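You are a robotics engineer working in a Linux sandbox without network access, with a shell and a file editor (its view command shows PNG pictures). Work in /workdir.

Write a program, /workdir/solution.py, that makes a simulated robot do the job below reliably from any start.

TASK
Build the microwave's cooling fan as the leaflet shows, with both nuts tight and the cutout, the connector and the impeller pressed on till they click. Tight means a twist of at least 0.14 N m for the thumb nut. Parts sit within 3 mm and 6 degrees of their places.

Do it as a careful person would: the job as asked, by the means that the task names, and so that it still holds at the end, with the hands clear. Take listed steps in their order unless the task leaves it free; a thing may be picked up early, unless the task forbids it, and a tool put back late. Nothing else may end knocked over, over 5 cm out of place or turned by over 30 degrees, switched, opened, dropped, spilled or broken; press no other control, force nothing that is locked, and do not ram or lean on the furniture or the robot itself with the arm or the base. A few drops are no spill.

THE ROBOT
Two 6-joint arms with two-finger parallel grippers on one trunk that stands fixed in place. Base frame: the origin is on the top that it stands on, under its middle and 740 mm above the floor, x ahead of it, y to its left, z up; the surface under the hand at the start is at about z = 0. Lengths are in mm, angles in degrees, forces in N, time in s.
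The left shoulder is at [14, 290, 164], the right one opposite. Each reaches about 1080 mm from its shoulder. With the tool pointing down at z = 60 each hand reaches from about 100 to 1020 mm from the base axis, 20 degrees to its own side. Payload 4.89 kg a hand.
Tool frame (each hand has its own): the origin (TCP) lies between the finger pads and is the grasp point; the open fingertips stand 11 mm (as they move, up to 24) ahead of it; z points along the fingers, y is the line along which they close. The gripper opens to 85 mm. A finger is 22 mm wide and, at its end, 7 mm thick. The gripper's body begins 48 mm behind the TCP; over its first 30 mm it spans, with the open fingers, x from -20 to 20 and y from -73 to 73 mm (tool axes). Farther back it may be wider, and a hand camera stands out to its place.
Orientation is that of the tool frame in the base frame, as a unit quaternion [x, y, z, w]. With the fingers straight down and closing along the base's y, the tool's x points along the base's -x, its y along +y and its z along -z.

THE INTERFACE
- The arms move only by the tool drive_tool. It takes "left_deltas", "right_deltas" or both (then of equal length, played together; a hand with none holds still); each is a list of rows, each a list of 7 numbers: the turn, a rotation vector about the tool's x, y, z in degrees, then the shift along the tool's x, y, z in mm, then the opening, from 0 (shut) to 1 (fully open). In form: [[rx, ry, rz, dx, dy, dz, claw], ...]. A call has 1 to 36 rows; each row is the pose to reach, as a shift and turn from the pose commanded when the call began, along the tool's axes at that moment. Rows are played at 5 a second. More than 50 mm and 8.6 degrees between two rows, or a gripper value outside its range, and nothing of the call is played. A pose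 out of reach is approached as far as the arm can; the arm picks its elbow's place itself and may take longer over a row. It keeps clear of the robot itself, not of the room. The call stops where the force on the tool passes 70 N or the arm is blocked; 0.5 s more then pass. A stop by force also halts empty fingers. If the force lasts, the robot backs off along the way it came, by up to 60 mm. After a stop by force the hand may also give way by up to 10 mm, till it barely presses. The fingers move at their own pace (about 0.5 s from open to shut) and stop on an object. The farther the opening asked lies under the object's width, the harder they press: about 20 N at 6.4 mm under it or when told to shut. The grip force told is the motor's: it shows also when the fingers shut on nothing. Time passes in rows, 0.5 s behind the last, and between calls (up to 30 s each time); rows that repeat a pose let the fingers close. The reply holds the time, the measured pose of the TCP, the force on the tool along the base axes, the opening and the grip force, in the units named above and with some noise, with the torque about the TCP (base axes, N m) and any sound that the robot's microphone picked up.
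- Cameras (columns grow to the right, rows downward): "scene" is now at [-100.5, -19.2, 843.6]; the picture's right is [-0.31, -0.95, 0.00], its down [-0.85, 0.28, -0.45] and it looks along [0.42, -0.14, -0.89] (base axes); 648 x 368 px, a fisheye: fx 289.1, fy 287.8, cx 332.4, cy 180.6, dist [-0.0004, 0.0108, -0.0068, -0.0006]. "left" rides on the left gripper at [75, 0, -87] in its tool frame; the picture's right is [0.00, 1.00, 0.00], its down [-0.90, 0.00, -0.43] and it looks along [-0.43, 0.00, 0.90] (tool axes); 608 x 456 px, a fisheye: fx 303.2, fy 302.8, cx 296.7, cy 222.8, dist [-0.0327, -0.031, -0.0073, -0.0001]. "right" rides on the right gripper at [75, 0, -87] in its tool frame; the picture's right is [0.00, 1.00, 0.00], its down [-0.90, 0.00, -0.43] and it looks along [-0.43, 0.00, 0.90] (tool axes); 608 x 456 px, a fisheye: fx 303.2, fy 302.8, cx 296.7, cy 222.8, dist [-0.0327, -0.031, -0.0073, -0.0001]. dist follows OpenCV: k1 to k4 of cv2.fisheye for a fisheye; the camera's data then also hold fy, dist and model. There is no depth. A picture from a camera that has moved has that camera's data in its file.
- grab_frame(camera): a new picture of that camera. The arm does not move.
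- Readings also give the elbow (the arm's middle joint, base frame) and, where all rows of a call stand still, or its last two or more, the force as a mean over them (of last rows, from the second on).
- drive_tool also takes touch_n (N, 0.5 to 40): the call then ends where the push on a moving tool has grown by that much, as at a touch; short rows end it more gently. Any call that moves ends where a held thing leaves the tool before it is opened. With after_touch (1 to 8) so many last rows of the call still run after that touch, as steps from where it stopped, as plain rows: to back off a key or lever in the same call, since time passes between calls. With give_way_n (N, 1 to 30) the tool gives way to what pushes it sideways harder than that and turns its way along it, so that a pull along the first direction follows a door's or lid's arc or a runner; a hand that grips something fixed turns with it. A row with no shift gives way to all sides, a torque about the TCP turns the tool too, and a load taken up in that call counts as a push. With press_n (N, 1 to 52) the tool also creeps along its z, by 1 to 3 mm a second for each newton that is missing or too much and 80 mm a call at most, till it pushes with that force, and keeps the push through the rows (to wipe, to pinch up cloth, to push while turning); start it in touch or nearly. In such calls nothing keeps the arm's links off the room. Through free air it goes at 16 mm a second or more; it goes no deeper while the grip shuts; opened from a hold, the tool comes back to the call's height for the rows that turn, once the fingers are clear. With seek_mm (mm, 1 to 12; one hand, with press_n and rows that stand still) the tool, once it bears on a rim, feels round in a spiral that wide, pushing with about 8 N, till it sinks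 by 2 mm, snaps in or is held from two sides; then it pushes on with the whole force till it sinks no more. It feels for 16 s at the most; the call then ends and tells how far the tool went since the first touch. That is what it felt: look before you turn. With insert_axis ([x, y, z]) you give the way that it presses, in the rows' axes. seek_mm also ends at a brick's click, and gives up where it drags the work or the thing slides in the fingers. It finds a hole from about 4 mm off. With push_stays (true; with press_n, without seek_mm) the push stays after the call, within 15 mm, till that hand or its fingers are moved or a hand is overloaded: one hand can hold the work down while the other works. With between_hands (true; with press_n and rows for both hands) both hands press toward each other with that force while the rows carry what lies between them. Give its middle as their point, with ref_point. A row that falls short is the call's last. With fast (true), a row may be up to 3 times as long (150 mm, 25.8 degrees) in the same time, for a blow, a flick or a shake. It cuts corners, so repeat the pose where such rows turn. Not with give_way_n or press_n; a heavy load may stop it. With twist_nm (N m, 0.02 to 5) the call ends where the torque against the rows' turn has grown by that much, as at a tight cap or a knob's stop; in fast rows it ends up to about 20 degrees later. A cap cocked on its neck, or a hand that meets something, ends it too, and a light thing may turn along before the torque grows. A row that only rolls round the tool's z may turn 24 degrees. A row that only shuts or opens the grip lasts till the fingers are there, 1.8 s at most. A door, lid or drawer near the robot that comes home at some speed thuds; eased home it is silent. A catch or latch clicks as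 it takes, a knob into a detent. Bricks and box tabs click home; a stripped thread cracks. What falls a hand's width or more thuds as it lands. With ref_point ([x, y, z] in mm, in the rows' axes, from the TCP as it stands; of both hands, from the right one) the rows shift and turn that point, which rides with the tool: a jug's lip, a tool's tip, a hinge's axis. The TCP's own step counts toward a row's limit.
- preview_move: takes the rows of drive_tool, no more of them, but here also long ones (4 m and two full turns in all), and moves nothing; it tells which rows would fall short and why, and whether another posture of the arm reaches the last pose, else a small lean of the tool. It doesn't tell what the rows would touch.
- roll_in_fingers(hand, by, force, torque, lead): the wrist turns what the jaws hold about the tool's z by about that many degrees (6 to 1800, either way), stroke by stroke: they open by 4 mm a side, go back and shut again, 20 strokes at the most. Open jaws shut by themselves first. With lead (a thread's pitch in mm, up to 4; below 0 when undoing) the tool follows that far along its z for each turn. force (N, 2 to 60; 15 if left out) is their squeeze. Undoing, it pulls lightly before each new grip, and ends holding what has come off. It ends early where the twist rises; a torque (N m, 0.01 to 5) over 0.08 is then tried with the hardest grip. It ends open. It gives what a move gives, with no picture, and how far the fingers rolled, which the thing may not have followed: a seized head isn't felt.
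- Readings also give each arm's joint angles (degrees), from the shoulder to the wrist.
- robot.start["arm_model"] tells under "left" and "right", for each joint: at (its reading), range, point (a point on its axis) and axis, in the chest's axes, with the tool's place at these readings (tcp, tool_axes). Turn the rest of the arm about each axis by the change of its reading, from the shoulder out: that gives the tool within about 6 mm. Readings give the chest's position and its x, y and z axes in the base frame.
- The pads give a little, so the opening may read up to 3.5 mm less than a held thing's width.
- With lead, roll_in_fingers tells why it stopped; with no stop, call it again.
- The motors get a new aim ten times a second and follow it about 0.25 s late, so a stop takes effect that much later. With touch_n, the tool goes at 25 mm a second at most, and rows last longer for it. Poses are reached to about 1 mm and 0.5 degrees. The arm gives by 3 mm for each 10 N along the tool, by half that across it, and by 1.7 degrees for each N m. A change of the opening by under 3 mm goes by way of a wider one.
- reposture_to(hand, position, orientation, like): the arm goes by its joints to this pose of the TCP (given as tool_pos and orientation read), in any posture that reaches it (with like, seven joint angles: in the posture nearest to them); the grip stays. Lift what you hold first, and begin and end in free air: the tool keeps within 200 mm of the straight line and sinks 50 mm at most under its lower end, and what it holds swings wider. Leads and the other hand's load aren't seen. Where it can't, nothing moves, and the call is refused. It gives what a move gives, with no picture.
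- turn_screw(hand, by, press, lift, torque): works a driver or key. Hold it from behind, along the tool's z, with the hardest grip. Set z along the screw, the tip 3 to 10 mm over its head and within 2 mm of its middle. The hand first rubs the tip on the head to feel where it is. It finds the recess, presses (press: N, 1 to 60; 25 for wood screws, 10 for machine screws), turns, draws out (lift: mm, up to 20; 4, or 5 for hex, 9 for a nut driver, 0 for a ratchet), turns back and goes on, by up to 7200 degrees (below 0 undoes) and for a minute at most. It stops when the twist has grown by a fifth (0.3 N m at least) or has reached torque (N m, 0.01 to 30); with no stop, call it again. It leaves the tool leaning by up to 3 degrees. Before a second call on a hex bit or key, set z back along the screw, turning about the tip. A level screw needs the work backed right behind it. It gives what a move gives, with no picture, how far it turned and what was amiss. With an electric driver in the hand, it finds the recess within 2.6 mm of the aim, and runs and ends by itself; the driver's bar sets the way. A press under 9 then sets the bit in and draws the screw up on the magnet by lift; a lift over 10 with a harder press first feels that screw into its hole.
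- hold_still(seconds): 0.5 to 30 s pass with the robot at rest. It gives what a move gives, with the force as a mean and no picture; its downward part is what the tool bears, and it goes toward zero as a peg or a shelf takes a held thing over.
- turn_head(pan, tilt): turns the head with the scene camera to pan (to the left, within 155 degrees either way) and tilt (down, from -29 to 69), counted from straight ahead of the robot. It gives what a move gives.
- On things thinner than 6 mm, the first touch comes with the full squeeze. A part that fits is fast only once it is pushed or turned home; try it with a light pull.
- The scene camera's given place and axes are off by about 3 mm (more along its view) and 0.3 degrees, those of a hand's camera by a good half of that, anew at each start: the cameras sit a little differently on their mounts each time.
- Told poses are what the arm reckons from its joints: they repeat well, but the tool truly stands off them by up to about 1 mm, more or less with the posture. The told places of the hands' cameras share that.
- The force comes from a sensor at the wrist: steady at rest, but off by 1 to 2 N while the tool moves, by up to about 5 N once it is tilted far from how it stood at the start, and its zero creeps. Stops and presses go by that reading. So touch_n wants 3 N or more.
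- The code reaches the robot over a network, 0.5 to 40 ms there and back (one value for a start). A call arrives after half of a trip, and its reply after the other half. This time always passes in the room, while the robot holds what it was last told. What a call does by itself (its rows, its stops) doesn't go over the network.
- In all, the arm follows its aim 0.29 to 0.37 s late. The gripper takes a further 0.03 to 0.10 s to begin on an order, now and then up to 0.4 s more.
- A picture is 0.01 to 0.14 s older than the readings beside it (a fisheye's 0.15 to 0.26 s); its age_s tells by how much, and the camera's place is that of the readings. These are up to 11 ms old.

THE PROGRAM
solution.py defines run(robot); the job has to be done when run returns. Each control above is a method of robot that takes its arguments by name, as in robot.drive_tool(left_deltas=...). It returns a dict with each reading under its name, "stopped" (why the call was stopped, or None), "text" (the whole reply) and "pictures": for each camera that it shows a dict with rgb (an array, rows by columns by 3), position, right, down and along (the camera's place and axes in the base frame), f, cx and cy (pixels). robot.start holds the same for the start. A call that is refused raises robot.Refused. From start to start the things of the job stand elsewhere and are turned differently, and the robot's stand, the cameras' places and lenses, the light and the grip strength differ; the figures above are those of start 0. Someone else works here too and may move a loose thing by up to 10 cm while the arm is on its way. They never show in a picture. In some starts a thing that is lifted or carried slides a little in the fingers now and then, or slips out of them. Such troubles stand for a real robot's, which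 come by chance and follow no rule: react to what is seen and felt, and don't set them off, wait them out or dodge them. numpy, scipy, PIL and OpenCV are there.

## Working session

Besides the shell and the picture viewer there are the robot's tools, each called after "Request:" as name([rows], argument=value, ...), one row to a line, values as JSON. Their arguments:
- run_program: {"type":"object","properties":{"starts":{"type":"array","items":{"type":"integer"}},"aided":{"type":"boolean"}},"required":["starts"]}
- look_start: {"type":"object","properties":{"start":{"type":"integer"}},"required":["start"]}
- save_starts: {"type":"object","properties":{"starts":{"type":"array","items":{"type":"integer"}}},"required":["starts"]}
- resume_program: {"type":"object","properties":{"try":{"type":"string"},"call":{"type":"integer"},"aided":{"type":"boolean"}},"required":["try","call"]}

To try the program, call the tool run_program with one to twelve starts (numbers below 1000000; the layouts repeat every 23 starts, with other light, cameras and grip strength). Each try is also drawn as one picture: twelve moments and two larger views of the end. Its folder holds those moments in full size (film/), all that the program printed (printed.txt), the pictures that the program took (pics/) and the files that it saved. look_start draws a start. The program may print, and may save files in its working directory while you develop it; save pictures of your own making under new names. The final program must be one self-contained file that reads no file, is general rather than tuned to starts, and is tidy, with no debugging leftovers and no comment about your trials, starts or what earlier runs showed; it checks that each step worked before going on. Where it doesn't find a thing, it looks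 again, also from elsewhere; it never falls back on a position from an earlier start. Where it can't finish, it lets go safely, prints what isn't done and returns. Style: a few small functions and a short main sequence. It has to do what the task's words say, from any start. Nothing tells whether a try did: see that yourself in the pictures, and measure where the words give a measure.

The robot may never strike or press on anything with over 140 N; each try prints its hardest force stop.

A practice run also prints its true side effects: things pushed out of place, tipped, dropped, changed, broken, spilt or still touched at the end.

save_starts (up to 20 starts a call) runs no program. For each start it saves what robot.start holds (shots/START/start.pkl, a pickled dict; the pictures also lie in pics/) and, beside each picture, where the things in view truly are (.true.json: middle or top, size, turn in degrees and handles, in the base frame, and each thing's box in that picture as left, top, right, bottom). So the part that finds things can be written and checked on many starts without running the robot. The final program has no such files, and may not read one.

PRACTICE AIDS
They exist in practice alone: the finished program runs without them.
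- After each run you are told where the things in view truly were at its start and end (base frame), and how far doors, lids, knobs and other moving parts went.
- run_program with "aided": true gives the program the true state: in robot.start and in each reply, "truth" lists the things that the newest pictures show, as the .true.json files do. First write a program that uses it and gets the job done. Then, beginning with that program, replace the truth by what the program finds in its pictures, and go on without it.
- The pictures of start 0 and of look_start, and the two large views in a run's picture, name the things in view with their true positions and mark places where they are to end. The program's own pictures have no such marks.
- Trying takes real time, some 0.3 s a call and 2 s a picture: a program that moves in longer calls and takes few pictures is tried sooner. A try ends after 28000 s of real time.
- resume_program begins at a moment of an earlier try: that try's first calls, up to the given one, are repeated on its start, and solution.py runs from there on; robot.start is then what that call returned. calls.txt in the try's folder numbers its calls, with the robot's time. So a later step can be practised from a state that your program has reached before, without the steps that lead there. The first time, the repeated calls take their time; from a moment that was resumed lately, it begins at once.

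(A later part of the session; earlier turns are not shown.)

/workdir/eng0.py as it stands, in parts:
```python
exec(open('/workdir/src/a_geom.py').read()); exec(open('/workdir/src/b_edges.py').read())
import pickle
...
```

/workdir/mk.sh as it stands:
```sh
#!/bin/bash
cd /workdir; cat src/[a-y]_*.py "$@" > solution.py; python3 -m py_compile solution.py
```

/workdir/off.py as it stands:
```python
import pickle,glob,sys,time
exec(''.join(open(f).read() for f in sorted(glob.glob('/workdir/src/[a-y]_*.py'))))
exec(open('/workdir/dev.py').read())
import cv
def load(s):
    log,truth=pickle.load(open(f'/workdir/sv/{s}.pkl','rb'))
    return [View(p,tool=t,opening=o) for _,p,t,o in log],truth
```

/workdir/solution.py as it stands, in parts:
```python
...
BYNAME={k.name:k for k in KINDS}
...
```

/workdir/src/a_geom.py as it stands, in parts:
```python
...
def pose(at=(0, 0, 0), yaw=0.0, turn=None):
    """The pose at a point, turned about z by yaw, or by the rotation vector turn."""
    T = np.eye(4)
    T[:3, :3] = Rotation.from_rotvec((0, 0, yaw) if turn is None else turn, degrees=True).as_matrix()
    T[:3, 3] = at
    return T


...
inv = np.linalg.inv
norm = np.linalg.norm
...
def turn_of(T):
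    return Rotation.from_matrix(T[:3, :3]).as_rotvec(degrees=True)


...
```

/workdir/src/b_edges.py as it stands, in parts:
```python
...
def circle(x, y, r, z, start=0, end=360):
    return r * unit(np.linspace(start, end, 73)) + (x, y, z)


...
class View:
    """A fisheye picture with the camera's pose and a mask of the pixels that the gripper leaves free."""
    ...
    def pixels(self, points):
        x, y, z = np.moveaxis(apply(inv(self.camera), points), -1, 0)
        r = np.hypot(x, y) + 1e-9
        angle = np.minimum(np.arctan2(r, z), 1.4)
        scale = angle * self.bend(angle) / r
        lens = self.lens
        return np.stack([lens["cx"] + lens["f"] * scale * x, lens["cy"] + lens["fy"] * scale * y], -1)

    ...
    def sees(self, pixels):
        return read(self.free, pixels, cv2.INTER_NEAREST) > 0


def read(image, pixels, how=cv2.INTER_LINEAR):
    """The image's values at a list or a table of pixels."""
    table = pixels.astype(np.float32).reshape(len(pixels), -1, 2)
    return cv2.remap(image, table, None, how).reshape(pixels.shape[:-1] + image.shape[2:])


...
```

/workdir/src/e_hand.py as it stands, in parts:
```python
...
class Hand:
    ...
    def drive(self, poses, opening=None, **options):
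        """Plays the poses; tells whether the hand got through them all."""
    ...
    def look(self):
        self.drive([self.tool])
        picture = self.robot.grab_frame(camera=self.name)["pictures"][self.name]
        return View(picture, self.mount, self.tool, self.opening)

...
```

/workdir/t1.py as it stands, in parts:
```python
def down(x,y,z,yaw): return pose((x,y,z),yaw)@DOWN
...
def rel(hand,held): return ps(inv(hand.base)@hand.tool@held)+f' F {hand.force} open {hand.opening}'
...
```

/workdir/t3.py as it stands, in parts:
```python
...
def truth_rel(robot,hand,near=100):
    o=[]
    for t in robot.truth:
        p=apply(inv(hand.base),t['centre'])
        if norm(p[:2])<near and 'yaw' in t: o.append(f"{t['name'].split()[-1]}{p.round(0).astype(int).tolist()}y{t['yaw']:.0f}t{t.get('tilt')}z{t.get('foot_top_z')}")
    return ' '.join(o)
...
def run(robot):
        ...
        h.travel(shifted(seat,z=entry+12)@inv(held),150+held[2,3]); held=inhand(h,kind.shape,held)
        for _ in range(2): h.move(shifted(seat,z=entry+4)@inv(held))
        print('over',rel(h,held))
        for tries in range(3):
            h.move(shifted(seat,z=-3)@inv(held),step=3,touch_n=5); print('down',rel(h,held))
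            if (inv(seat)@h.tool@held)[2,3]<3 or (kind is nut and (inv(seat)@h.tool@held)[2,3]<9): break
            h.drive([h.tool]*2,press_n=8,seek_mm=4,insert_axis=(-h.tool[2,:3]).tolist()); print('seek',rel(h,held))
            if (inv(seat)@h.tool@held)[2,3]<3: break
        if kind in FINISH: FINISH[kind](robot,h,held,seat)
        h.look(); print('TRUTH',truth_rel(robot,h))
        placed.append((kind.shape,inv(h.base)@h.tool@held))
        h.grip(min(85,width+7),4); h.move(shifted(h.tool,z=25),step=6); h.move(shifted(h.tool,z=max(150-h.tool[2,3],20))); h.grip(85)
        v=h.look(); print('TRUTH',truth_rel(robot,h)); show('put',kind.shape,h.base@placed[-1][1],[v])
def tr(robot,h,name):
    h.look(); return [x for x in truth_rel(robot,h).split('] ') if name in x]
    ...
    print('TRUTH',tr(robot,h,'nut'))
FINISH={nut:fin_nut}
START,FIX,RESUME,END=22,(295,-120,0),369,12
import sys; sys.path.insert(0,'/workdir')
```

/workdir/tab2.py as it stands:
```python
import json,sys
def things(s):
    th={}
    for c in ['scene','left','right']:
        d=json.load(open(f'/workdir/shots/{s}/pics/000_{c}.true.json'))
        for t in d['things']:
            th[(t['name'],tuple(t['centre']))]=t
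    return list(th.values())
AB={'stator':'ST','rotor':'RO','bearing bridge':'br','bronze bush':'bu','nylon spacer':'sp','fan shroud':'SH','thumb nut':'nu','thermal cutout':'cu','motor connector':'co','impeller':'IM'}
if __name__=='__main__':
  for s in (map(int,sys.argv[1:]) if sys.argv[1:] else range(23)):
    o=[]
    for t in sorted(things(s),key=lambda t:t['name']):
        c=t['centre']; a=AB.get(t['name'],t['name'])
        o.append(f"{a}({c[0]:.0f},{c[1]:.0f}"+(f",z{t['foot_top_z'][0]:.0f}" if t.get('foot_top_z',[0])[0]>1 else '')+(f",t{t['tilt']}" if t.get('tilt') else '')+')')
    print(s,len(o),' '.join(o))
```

Request:
resume_program(try="017_start22", call=426, aided=true)

```text
start 22: the program ran to its end; ended at 1090 s after 36 calls; force stops 0; side effects: fan rotor is still touched; picture: runs/019_start22/film.png
truly, at the start (base frame, mm): stator middle [220.0, 60.0, 17.0], turned -166.0 degrees; rotor middle [235.0, 375.0, 38.0], turned -115.0 degrees; bearing bridge middle [507.0, 130.0, 4.0], turned -93.0 degrees; bronze bush middle [238.0, 200.0, 6.0], turned -92.0 degrees; bearing bridge middle [429.0, -116.0, 4.0], turned -55.0 degrees; bronze bush middle [164.0, 237.0, 6.0], turned 150.0 degrees; nylon spacer middle [170.0, 335.0, 6.0], turned 73.0 degrees; nylon spacer middle [330.0, 269.0, 6.0], turned 129.0 degrees; nylon spacer middle [295.0, 46.0, 6.0], turned -93.0 degrees; nylon spacer middle [446.0, -28.0, 6.0], turned 160.0 degrees; fan shroud middle [134.0, -595.0, 52.0], turned 84.0 degrees; thumb nut middle [398.0, -317.0, 8.0], turned -84.0 degrees; thumb nut middle [418.0, -201.0, 8.0], turned -142.0 degrees; thermal cutout middle [343.0, -267.0, 9.0], turned 66.0 degrees; motor connector middle [373.0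, -323.0, 9.0], turned 30.0 degrees; impeller middle [382.0, -509.0, 20.0], turned 10.0 degrees
truly, at the end (base frame, mm): stator middle [313.0, -120.0, 50.0], turned -90.0 degrees; rotor middle [295.0, -120.0, 60.0], turned 125.0 degrees; bearing bridge middle [295.0, -120.0, 72.0], turned 90.0 degrees; bronze bush middle [294.0, -119.0, 77.0], turned 30.0 degrees; nylon spacer middle [295.0, -150.0, 62.0], turned 114.0 degrees; nylon spacer middle [295.0, -90.0, 62.0], turned -180.0 degrees; fan shroud middle [134.0, -595.0, 52.0], turned 84.0 degrees; thumb nut middle [295.0, -90.0, 83.0], turned -80.0 degrees; thumb nut middle [295.0, -150.0, 83.0], turned -129.0 degrees; thermal cutout middle [343.0, -267.0, 9.0], turned 66.0 degrees; motor connector middle [373.0, -323.0, 9.0], turned 30.0 degrees; impeller middle [382.0, -509.0, 20.0], turned 10.0 degrees; motor lead middle [399.0, -250.0, 5.0]; peg stand middle [325.0, -395.0, 11.0], turned -90.0 degrees; motor rest middle [388.0, 115.0, 13.0], turned -90.0 degrees; leaflet middle [603.0, -216.0, 133.0], turned -95.0 degrees
[(-71.0, [76.0, 91.0])] [ 294.6 -150.1  106.9]
   [4] fingers rolled: 40.0 / strokes: 2 / stopped: the twist at the wrist rose to the torque asked for
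0.15 dt 14 yaw 127 110 open 32.4 32.4 [(-106.0, [76.0, 91.0])] [ 295.1 -150.9  106.3]
   [9] fingers rolled: 16.0 / strokes: 2 / stopped: the twist at the wrist rose to the torque asked for
0.2 dt 13 yaw 127 104 open 32.4 32.4 [(-114.0, [76.0, 91.0])] [ 295.  -150.8  106.2]
   [14] fingers rolled: 61.0 / strokes: 2 / stopped: the twist at the wrist rose to the torque asked for
0.25 dt 16 yaw 127 89 open 31.2 31.2 [(-124.0, [76.0, 91.0])] [ 294.8 -150.6  105.8]
   [19] fingers rolled: 120.0 / strokes: 3
0.3 dt 17 yaw 127 3 open 30.8 30.8 [(-126.0, [76.0, 91.0])] [ 295.2 -150.5  105.4]
   [24] fingers rolled: 120.0 / strokes: 2
0.4 dt 9 yaw 127 7 open 30.8 30.8 [(-127.0, [76.0, 91.0])] [ 294.9 -150.3  104.8]
   [29] fingers rolled: 120.0 / strokes: 2
0.5 dt 9 yaw 127 7 open 30.8 30.8 [(-128.0, [76.0, 91.0])] [ 294.9 -149.7  104.9]
   [34] fingers rolled: 120.0 / strokes: 2
0.7 dt 9 yaw 127 6 open 30.4 30.4 [(-129.0, [76.0, 91.0])] [ 295.4 -150.5  104.6]
```

```bash
cd /workdir
python3 - <<'E'
s=open('t3.py').read()
s=s.replace("FINISH={nut:fin_nut}","""def fin_click(robot,h,held,seat):
    for f in (10,15,20,26,34):
        h.drive([h.tool]*4,press_n=f,insert_axis=(-h.tool[2,:3]).tolist()); print('press',f,rel(h,held),[k for k in h.reply if not k.startswith(('left','right','chest','head','text','pictures','truth','time','stopped'))],tr(robot,h,NAME[0]))
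        if 'click' in h.reply['text']: break
NAME=['']
FINISH={nut:fin_nut,connector:fin_click,cutout:fin_click,impeller:fin_click}""")
s=s.replace("        if kind in FINISH:","        NAME[0]=kind.name.split()[-1]\n        if kind in FINISH:")
s=s.replace("(295,-120,0),369,12","(295,-120,0),449,16")
s=s.replace("        h.look(); print('TRUTH',truth_rel(robot,h))\n","        print('TRUTH',tr(robot,h,NAME[0]))\n").replace("v=h.look(); print('TRUTH',truth_rel(robot,h));","v=h.look(); print('TRUTH',tr(robot,h,NAME[0]));")
open('t3.py','w').write(s)
E
./mk.sh dev.py t3.py
```

```text
(no output)
```

Request:
resume_program(try="017_start22", call=449, aided=true)

```text
start 22: the program ran to its end; ended at 1167 s after 157 calls; force stops 0; side effects: none; picture: runs/020_start22/film.png
truly, at the start (base frame, mm): stator middle [220.0, 60.0, 17.0], turned -166.0 degrees; rotor middle [235.0, 375.0, 38.0], turned -115.0 degrees; bearing bridge middle [507.0, 130.0, 4.0], turned -93.0 degrees; bronze bush middle [238.0, 200.0, 6.0], turned -92.0 degrees; bearing bridge middle [429.0, -116.0, 4.0], turned -55.0 degrees; bronze bush middle [164.0, 237.0, 6.0], turned 150.0 degrees; nylon spacer middle [170.0, 335.0, 6.0], turned 73.0 degrees; nylon spacer middle [330.0, 269.0, 6.0], turned 129.0 degrees; nylon spacer middle [295.0, 46.0, 6.0], turned -93.0 degrees; nylon spacer middle [446.0, -28.0, 6.0], turned 160.0 degrees; fan shroud middle [134.0, -595.0, 52.0], turned 84.0 degrees; thumb nut middle [398.0, -317.0, 8.0], turned -84.0 degrees; thumb nut middle [418.0, -201.0, 8.0], turned -142.0 degrees; thermal cutout middle [343.0, -267.0, 9.0], turned 66.0 degrees; motor connector middle [373.0, -323.0, 9.0], turned 30.0 degrees; impeller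 middle [382.0, -509.0, 20.0], turned 10.0 degrees
truly, at the end (base frame, mm): stator middle [313.0, -120.0, 50.0], turned -90.0 degrees; rotor middle [295.0, -120.0, 60.0], turned 124.0 degrees; bearing bridge middle [295.0, -120.0, 72.0], turned 90.0 degrees; bronze bush middle [294.0, -120.0, 77.0], turned 32.0 degrees; fan shroud middle [288.0, -120.0, 72.0], turned -90.0 degrees; thumb nut middle [295.0, -90.0, 83.0], turned -80.0 degrees; thermal cutout middle [336.0, -109.0, 73.0], turned 90.0 degrees; impeller middle [296.0, -118.0, 106.0], turned 57.0 degrees; motor lead middle [384.0, -194.0, 50.0]; motor rest middle [388.0, 115.0, 13.0], turned -90.0 degrees; leaflet middle [603.0, -216.0, 133.0], turned -95.0 degrees; peg stand middle [325.0, -395.0, 11.0], turned -90.0 degrees
1 27.3] open 18.0 [] ['cutout[42, 11, 75]y90t0z[64.0, 82.0']
press 34 [41.51 12.2  62.35] yaw 0.2 lean [ 0.24 -0.09] F [-7.7 -2.6 30.9] open 18.0 [] ['cutout[42, 11, 75]y90t0z[64.0, 82.0']
TRUTH ['cutout[42, 11, 75]y90t0z[63.0, 82.0']
TRUTH ['cutout[42, 11, 75]y90t0z[64.0, 82.0']
=== step 14 impeller call 535
plans 25 0.6634218692779541
plan impeller 2.6 right [ 382.26 -510.37   55.77] yaw -44.0 lean [ 0. -0.] | [ 294.15 -119.7   140.01] yaw -0.1 lean [-0.02  0.04]
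seen [ 378.88 -508.83    0.72] yaw -47.7 lean [ 0. -0.] 0.27
grip 25.6 27.7 [-0.3  0.1  0.8] [-0.21  0.19 55.68] yaw -0.1 lean [-0. -0.]
lifted 25.6 [-0.8  1.  -0.9]
held [-0.3   0.77 55.67] yaw 0.9 lean [-0.09 -0.26] 0.29 change [-0.09  0.58 -0.01] [-0.09 -0.26  0.96]
over [ -0.98  -0.75 102.79] yaw -0.3 lean [-0.24  0.15] F [0.3 0.8 0.5] open 25.6
   [104] heard: snap / stopped in row 7 (right hand): touch
down [ 0.24  0.3  88.59] yaw -0.2 lean [0.22 0.04] F [-0.3  0.5  0.6] open 25.6
press 10 [ 0.54  0.39 88.49] yaw -0.2 lean [0.11 0.04] F [-2.   0.  10.5] open 25.6 [] ['impeller[3, 2, 108]y58t1z[85.0, 127.0]']
press 15 [ 0.64  0.5  88.49] yaw -0.2 lean [0.22 0.04] F [-1.7  0.  13.8] open 25.6 [] ['impeller[3, 2, 108]y58t1z[85.0, 127.0]']
press 20 [ 1.15  0.81 88.3 ] yaw -0.2 lean [ 0.22 -0.07] F [-2.7 -0.2 21.3] open 25.6 [] ['impeller[3, 2, 108]y58t1z[84.0, 127.0]']
press 26 [ 1.47  1.32 88.2 ] yaw -0.2 lean [ 0.34 -0.3 ] F [-1.6 -0.5 25.9] open 25.6 [] ['impeller[3, 2, 108]y58t1z[84.0, 127.0]']
press 34 [ 2.09  1.73 86.1 ] yaw -0.2 lean [ 0.46 -0.53] F [-2.   0.8 29.6] open 25.6 [] ['impeller[3, 2, 108]y57t1z[84.0, 128.0]']
TRUTH ['impeller[3, 2, 108]y57t1z[84.0, 128.0]']
TRUTH ['impeller[2, 2, 108]y57t0z[86.0, 126.0]']
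=== step 15 fan shroud call 578
plans 18 0.5975713729858398
plan fan shroud 5.0 right [ 152.65 -649.29  118.25] yaw -156.0 lean [ 0. -0.] | [264.23 -67.58 136.49] yaw 29.9 lean [0.   0.04]
seen [ 127.27 -593.43   -1.88] yaw -66.5 lean [-0. -0.] 0.86
grip 2.4 22.5 [-0.3  0.5  2.5] [ -1.13 -60.21 117.82] yaw -90.1 lean [ 0.36 -0.04]
lifted 2.4 [ 0.2 -0.1 -1.4]
held [  0.   -57.59 118.41] yaw -89.7 lean [ 0.17 -0.55] 0.64 change [1.13 2.62 0.59] [-0.51  0.19  0.37]
over [-0.04  0.52 37.72] yaw 120.0 lean [-0.24 -0.19] F [ 0.   0.6 -0.9] open 2.4
   [147] stopped in row 7 (right hand): touch
down [ 0.28  0.82 19.8 ] yaw 120.0 lean [-0.1  -0.11] F [-0.8  1.3  1.2] open 2.4
TRUTH ['shroud[-5, 0, 74]y-90t0z[20.0, 124.0']
TRUTH ['shroud[-6, 0, 74]y-90t0z[20.0, 124.0']
end call 606
```

```bash
cd /workdir; cut -c1-260 runs/020_start22/printed.txt | head -60
```

```text
=== step 12 motor connector call 449
plans 14 0.27094578742980957
plan motor connector 15.3 right [ 373.   -323.     32.83] yaw 120.0 lean [ 0. -0.] | [ 335.09 -131.32   93.54] yaw -0.1 lean [-0.02  0.04]
seen [ 372.25 -322.8    -0.26] yaw 119.8 lean [-0.  0.] 0.73
grip 12.8 28.6 [-0.4  0.6 -0.1] [-0.5  -0.03 32.06] yaw -0.1 lean [ 0.1  -0.06]
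lifted 12.8 [-0.4  1.1 -1.2]
held [ 1.16  0.34 32.1 ] yaw -0.8 lean [0.11 0.01] 0.38 change [1.66 0.37 0.04] [ 0.01  0.07 -0.71]
over [ 41.37 -11.51  72.49] yaw -0.2 lean [ 0.25 -0.03] F [-1.2  1.1  0.5] open 13.2
   [18] heard: snap / stopped in row 5 (right hand): touch
down [ 41.41 -11.54  65.29] yaw -0.2 lean [0.02 0.09] F [ 0.1  1.2 -1.2] open 13.2
press 10 [ 41.48 -11.51  65.28] yaw -0.1 lean [-0.09 -0.03] F [ 0.6 -2.2  8.1] open 13.2 [] ['connector[42, -12, 75]y-91t0z[64.0, 82.0]']
press 15 [ 41.51 -11.5   65.19] yaw -0.1 lean [-0.09  0.09] F [-3.2 -1.4 14.8] open 13.2 [] ['connector[42, -12, 75]y-91t0z[64.0, 82.0]']
press 20 [ 41.48 -11.5   65.18] yaw -0.2 lean [-0.09 -0.03] F [-2.3 -3.4 19.7] open 13.2 [] ['connector[42, -12, 75]y-91t0z[64.0, 82.0]']
press 26 [ 41.58 -11.5   64.98] yaw -0.1 lean [-0.09 -0.03] F [-3.9 -4.6 27.4] open 13.2 [] ['connector[42, -12, 75]y-91t0z[64.0, 82.0]']
press 34 [ 41.71 -11.6   63.28] yaw -0.1 lean [-0.09 -0.26] F [-5.5 -5.7 31.2] open 13.2 [] ['connector[42, -12, 75]y-91t0z[64.0, 82.0]']
TRUTH ['connector[42, -12, 75]y-91t0z[64.0, 82.0]']
TRUTH ['connector[42, -12, 75]y-91t0z[64.0, 82.0]']
=== step 13 thermal cutout call 492
plans 17 1.4392271041870117
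plan thermal cutout 13.9 right [ 343.  -267.    32.7] yaw 66.0 lean [ 0. -0.] | [ 335.15 -108.32   93.41] yaw 89.9 lean [0.04 0.02]
seen [ 341.4  -266.63   -1.39] yaw -24.7 lean [ 0. -0.] 0.88
grip 18.0 27.9 [-0.1  0.3  0.9] [-0.04 -0.09 32.59] yaw 90.0 lean [ 0.19 -0.29]
lifted 18.0 [-0.5 -0.2 -0.1]
held [-1.05  0.72 32.56] yaw 90.0 lean [ 0.35 -0.3 ] 0.56 change [-1.    0.82 -0.03] [ 0.01  0.16 -0.01]
over [40.81 11.01 72.74] yaw 0.1 lean [ 0.08 -0.09] F [-0.3  0.4  0.6] open 18.0
   [61] heard: snap / stopped in row 5 (right hand): touch
down [41.36 11.87 64.14] yaw 0.0 lean [-0.   -0.17] F [ 0.4  0.2 -2. ] open 18.0
press 10 [41.36 11.87 64.14] yaw 0.0 lean [-0.   -0.17] F [-2.3 -1.9  8.9] open 18.0 [] ['cutout[42, 11, 75]y90t0z[64.0, 82.0']
press 15 [41.36 11.86 64.04] yaw 0.2 lean [-0.   -0.01] F [-3.9 -2.4 13.9] open 18.0 [] ['cutout[42, 11, 75]y90t0z[64.0, 82.0']
press 20 [41.36 11.86 64.04] yaw 0.3 lean [-0.   -0.01] F [-4.8 -3.4 19.9] open 18.0 [] ['cutout[42, 11, 75]y90t0z[64.0, 82.0']
press 26 [41.45 11.96 63.94] yaw 0.3 lean [-0.   -0.17] F [-7.4 -4.1 27.3] open 18.0 [] ['cutout[42, 11, 75]y90t0z[64.0, 82.0']
press 34 [41.51 12.2  62.35] yaw 0.2 lean [ 0.24 -0.09] F [-7.7 -2.6 30.9] open 18.0 [] ['cutout[42, 11, 75]y90t0z[64.0, 82.0']
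TRUTH ['cutout[42, 11, 75]y90t0z[63.0, 82.0']
TRUTH ['cutout[42, 11, 75]y90t0z[64.0, 82.0']
=== step 14 impeller call 535
plans 25 0.6634218692779541
plan impeller 2.6 right [ 382.26 -510.37   55.77] yaw -44.0 lean [ 0. -0.] | [ 294.15 -119.7   140.01] yaw -0.1 lean [-0.02  0.04]
seen [ 378.88 -508.83    0.72] yaw -47.7 lean [ 0. -0.] 0.27
grip 25.6 27.7 [-0.3  0.1  0.8] [-0.21  0.19 55.68] yaw -0.1 lean [-0. -0.]
lifted 25.6 [-0.8  1.  -0.9]
held [-0.3   0.77 55.67] yaw 0.9 lean [-0.09 -0.26] 0.29 change [-0.09  0.58 -0.01] [-0.09 -0.26  0.96]
over [ -0.98  -0.75 102.79] yaw -0.3 lean [-0.24  0.15] F [0.3 0.8 0.5] open 25.6
   [104] heard: snap / stopped in row 7 (right hand): touch
down [ 0.24  0.3  88.59] yaw -0.2 lean [0.22 0.04] F [-0.3  0.5  0.6] open 25.6
press 10 [ 0.54  0.39 88.49] yaw -0.2 lean [0.11 0.04] F [-2.   0.  10.5] open 25.6 [] ['impeller[3, 2, 108]y58t1z[85.0, 127.0]']
press 15 [ 0.64  0.5  88.49] yaw -0.2 lean [0.22 0.04] F [-1.7  0.  13.8] open 25.6 [] ['impeller[3, 2, 108]y58t1z[85.0, 127.0]']
press 20 [ 1.15  0.81 88.3 ] yaw -0.2 lean [ 0.22 -0.07] F [-2.7 -0.2 21.3] open 25.6 [] ['impeller[3, 2, 108]y58t1z[84.0, 127.0]']
press 26 [ 1.47  1.32 88.2 ] yaw -0.2 lean [ 0.34 -0.3 ] F [-1.6 -0.5 25.9] open 25.6 [] ['impeller[3, 2, 108]y58t1z[84.0, 127.0]']
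press 34 [ 2.09  1.73 86.1 ] yaw -0.2 lean [ 0.46 -0.53] F [-2.   0.8 29.6] open 25.6 [] ['impeller[3, 2, 108]y57t1z[84.0, 128.0]']
TRUTH ['impeller[3, 2, 108]y57t1z[84.0, 128.0]']
TRUTH ['impeller[2, 2, 108]y57t0z[86.0, 126.0]']
=== step 15 fan shroud call 578
plans 18 0.5975713729858398
plan fan shroud 5.0 right [ 152.65 -649.29  118.25] yaw -156.0 lean [ 0. -0.] | [264.23 -67.58 136.49] yaw 29.9 lean [0.   0.04]
seen [ 127.27 -593.43   -1.88] yaw -66.5 lean [-0. -0.] 0.86
grip 2.4 22.5 [-0.3  0.5  2.5] [ -1.13 -60.21 117.82] yaw -90.1 lean [ 0.36 -0.04]
lifted 2.4 [ 0.2 -0.1 -1.4]
held [  0.   -57.59 118.41] yaw -89.7 lean [ 0.17 -0.55] 0.64 change [1.13 2.62 0.59] [-0.51  0.19  0.37]
over [-0.04  0.52 37.72] yaw 120.0 lean [-0.24 -0.19] F [ 0.   0.6 -0.9] open 2.4
   [147] stopped in row 7 (right hand): touch
```

```bash
cd /workdir
ls runs/020_start22/pics | tail -5; ls runs/020_start22/film | tail -4; python3 - <<'E'
import cv2,glob,numpy as np
im=cv2.imread('/workdir/runs/020_start22/film.png'); print(im.shape)
f=sorted(glob.glob('/workdir/runs/020_start22/pics/*.png'))
a=cv2.imread(f[-1]); b=cv2.imread(f[-3])
cv2.imwrite('/workdir/v/a.png',np.hstack([a,b]))
E
```

```text
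654_right.png
660_right.json
660_right.png
662_right.json
662_right.png
08_1155s.png
09_1155s.png
10_1167s.png
11_1167s.png
(1000, 1280, 3)
```

View /workdir/v/a.png

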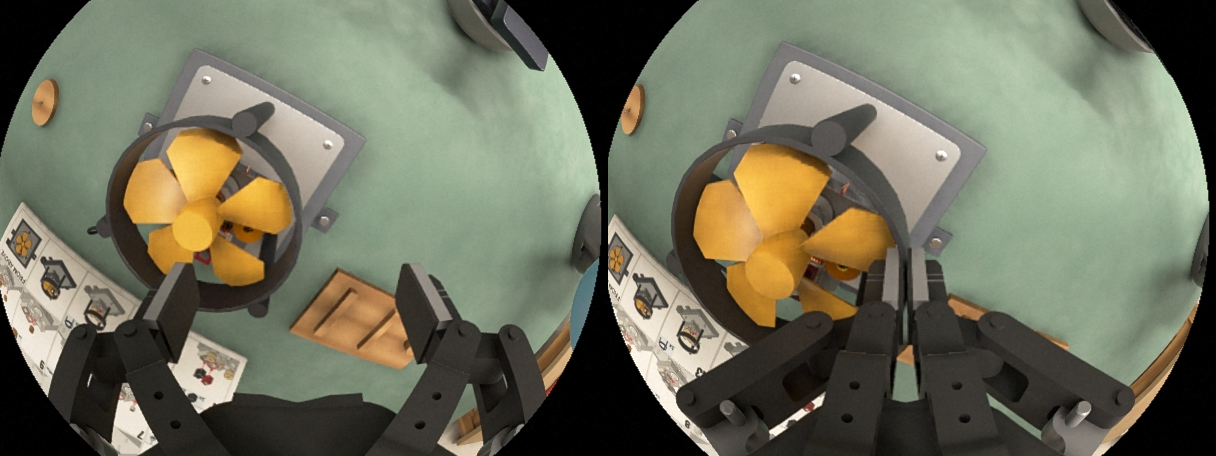

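```bash
cd /workdir; python3 - <<'E'
import re
s=open('src/a_geom.py').read()
s=s.replace("T[:3, :3] = Rotation.from_rotvec((0, 0, yaw) if turn is None else turn, degrees=True).as_matrix()","T[:3, :3] = cv2.Rodrigues(np.radians((0, 0, yaw) if turn is None else turn))[0]")
s=s.replace("return Rotation.from_matrix(T[:3, :3]).as_rotvec(degrees=True)","return Rotation.from_matrix(T[:3, :3]).as_rotvec(degrees=True)")
open('src/a_geom.py','w').write(s)
E
python3 tab2.py | grep -o '^[0-9]* \|SH([^)]*)\|RO([^)]*t[^)]*)' | tr '\n' ' '; echo
cat > cov.py <<'E'
exec(open('/workdir/off.py').read())
import tab2
log,_=pickle.load(open('sv/3.pkl','rb')); _,p0,t0,o=log[0]; v0=View(p0,tool=t0,opening=o); M=inv(t0)@v0.told
x,y=np.mgrid[-20:620:5,-760:700:5]; G=np.dstack([x,y,0*x+10.])
def cover(poses):
    tot=np.zeros(x.shape)
    for T in poses:
        v0.camera=T@M; c=v0.camera[:3,3]; way=c-G; st=way[...,2]/norm(way,axis=2); ok=v0.sees(v0.pixels(G))&(st>.68)
        for (px,py,r) in((60,420,76),(60,-420,76),(0,0,40)):
            for f in np.linspace(0,.6,14): ok&=norm((G+f*way)[...,:2]-(px,py),axis=2)>r
        tot+=ok
    return tot
def sets(l): return [down(a,b*s,z,c*s) for s in(1,-1) for a,b,z,c in l]
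S=[sets([(430,400,260,0),(430,90,260,0),(290,70,260,-170),(340,280,260,-158)]),
   sets([(370,560,280,10),(420,330,260,0),(420,90,260,0),(290,70,260,-170),(340,280,260,-158),(330,570,280,200)])]
ims=[]
for P in S:
    im=cv2.applyColorMap((cover(P).clip(0,5)*50).astype(np.uint8),cv2.COLORMAP_VIRIDIS); im=cv2.resize(im,None,fx=2.5,fy=2.5,interpolation=0)
    for s in range(23):
        for t in tab2.things(s):
            if t['name'] in BYNAME: cv2.circle(im,(int((t['centre'][1]+760)/2),int((t['centre'][0]+20)/2)),1,(0,0,255),-1)
    ims.append(im[::-1,::-1])
cv2.imwrite('v/a.png',np.vstack(ims))
E
python3 cov.py
```

```text
0  SH(281,-512) 1  SH(254,-596) 2  SH(245,-224,t78) 3  SH(190,-587) 4  SH(445,-591) 5  SH(416,-567) 6  SH(421,-326) 7  SH(309,-559) 8  SH(230,-515) 9  SH(302,-550) 10  SH(280,-482) RO(233,354,t90) 11  SH(195,-549) 12  SH(130,-670) 13  SH(340,-701) 14  SH(243,-426) 15  SH(161,-673) 16  SH(204,-591) 17  SH(207,-588) 18  SH(229,-642) 19  SH(248,-594) 20  SH(322,-556) 21  SH(363,-441) 22  SH(134,-595) 
```

View /workdir/v/a.png

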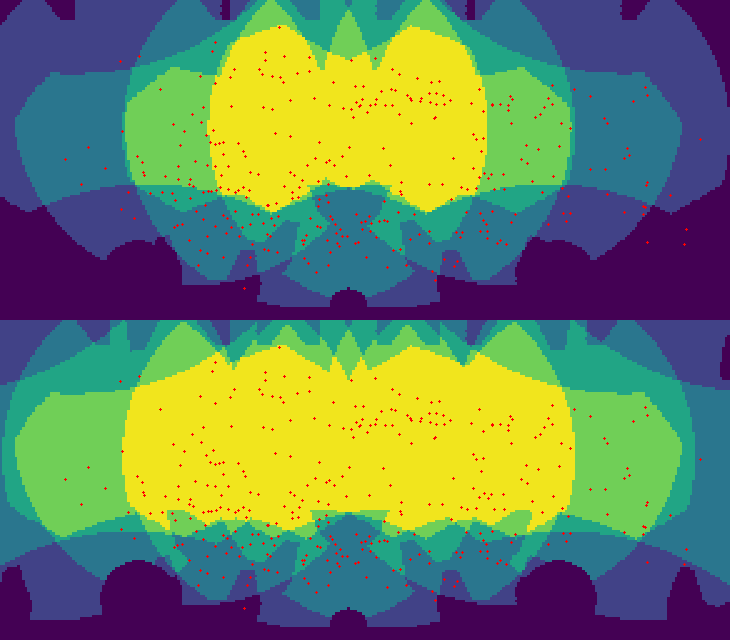

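```bash
cd /workdir; python3 - <<'E'
s=open('cov.py').read()
a=s.index('S=['); b=s.index('ims=[]')
s=s[:a]+'''S=[sets([(330,590,280,100),(420,400,260,0),(420,110,260,0),(220,110,260,10),(270,240,260,100)]),
   sets([(330,600,300,20),(400,300,260,90),(400,40,260,90),(200,60,260,100),(290,280,260,-20)])]
'''+s[b:]
open('cov.py','w').write(s)
E
python3 cov.py
```

```text
(no output)
```

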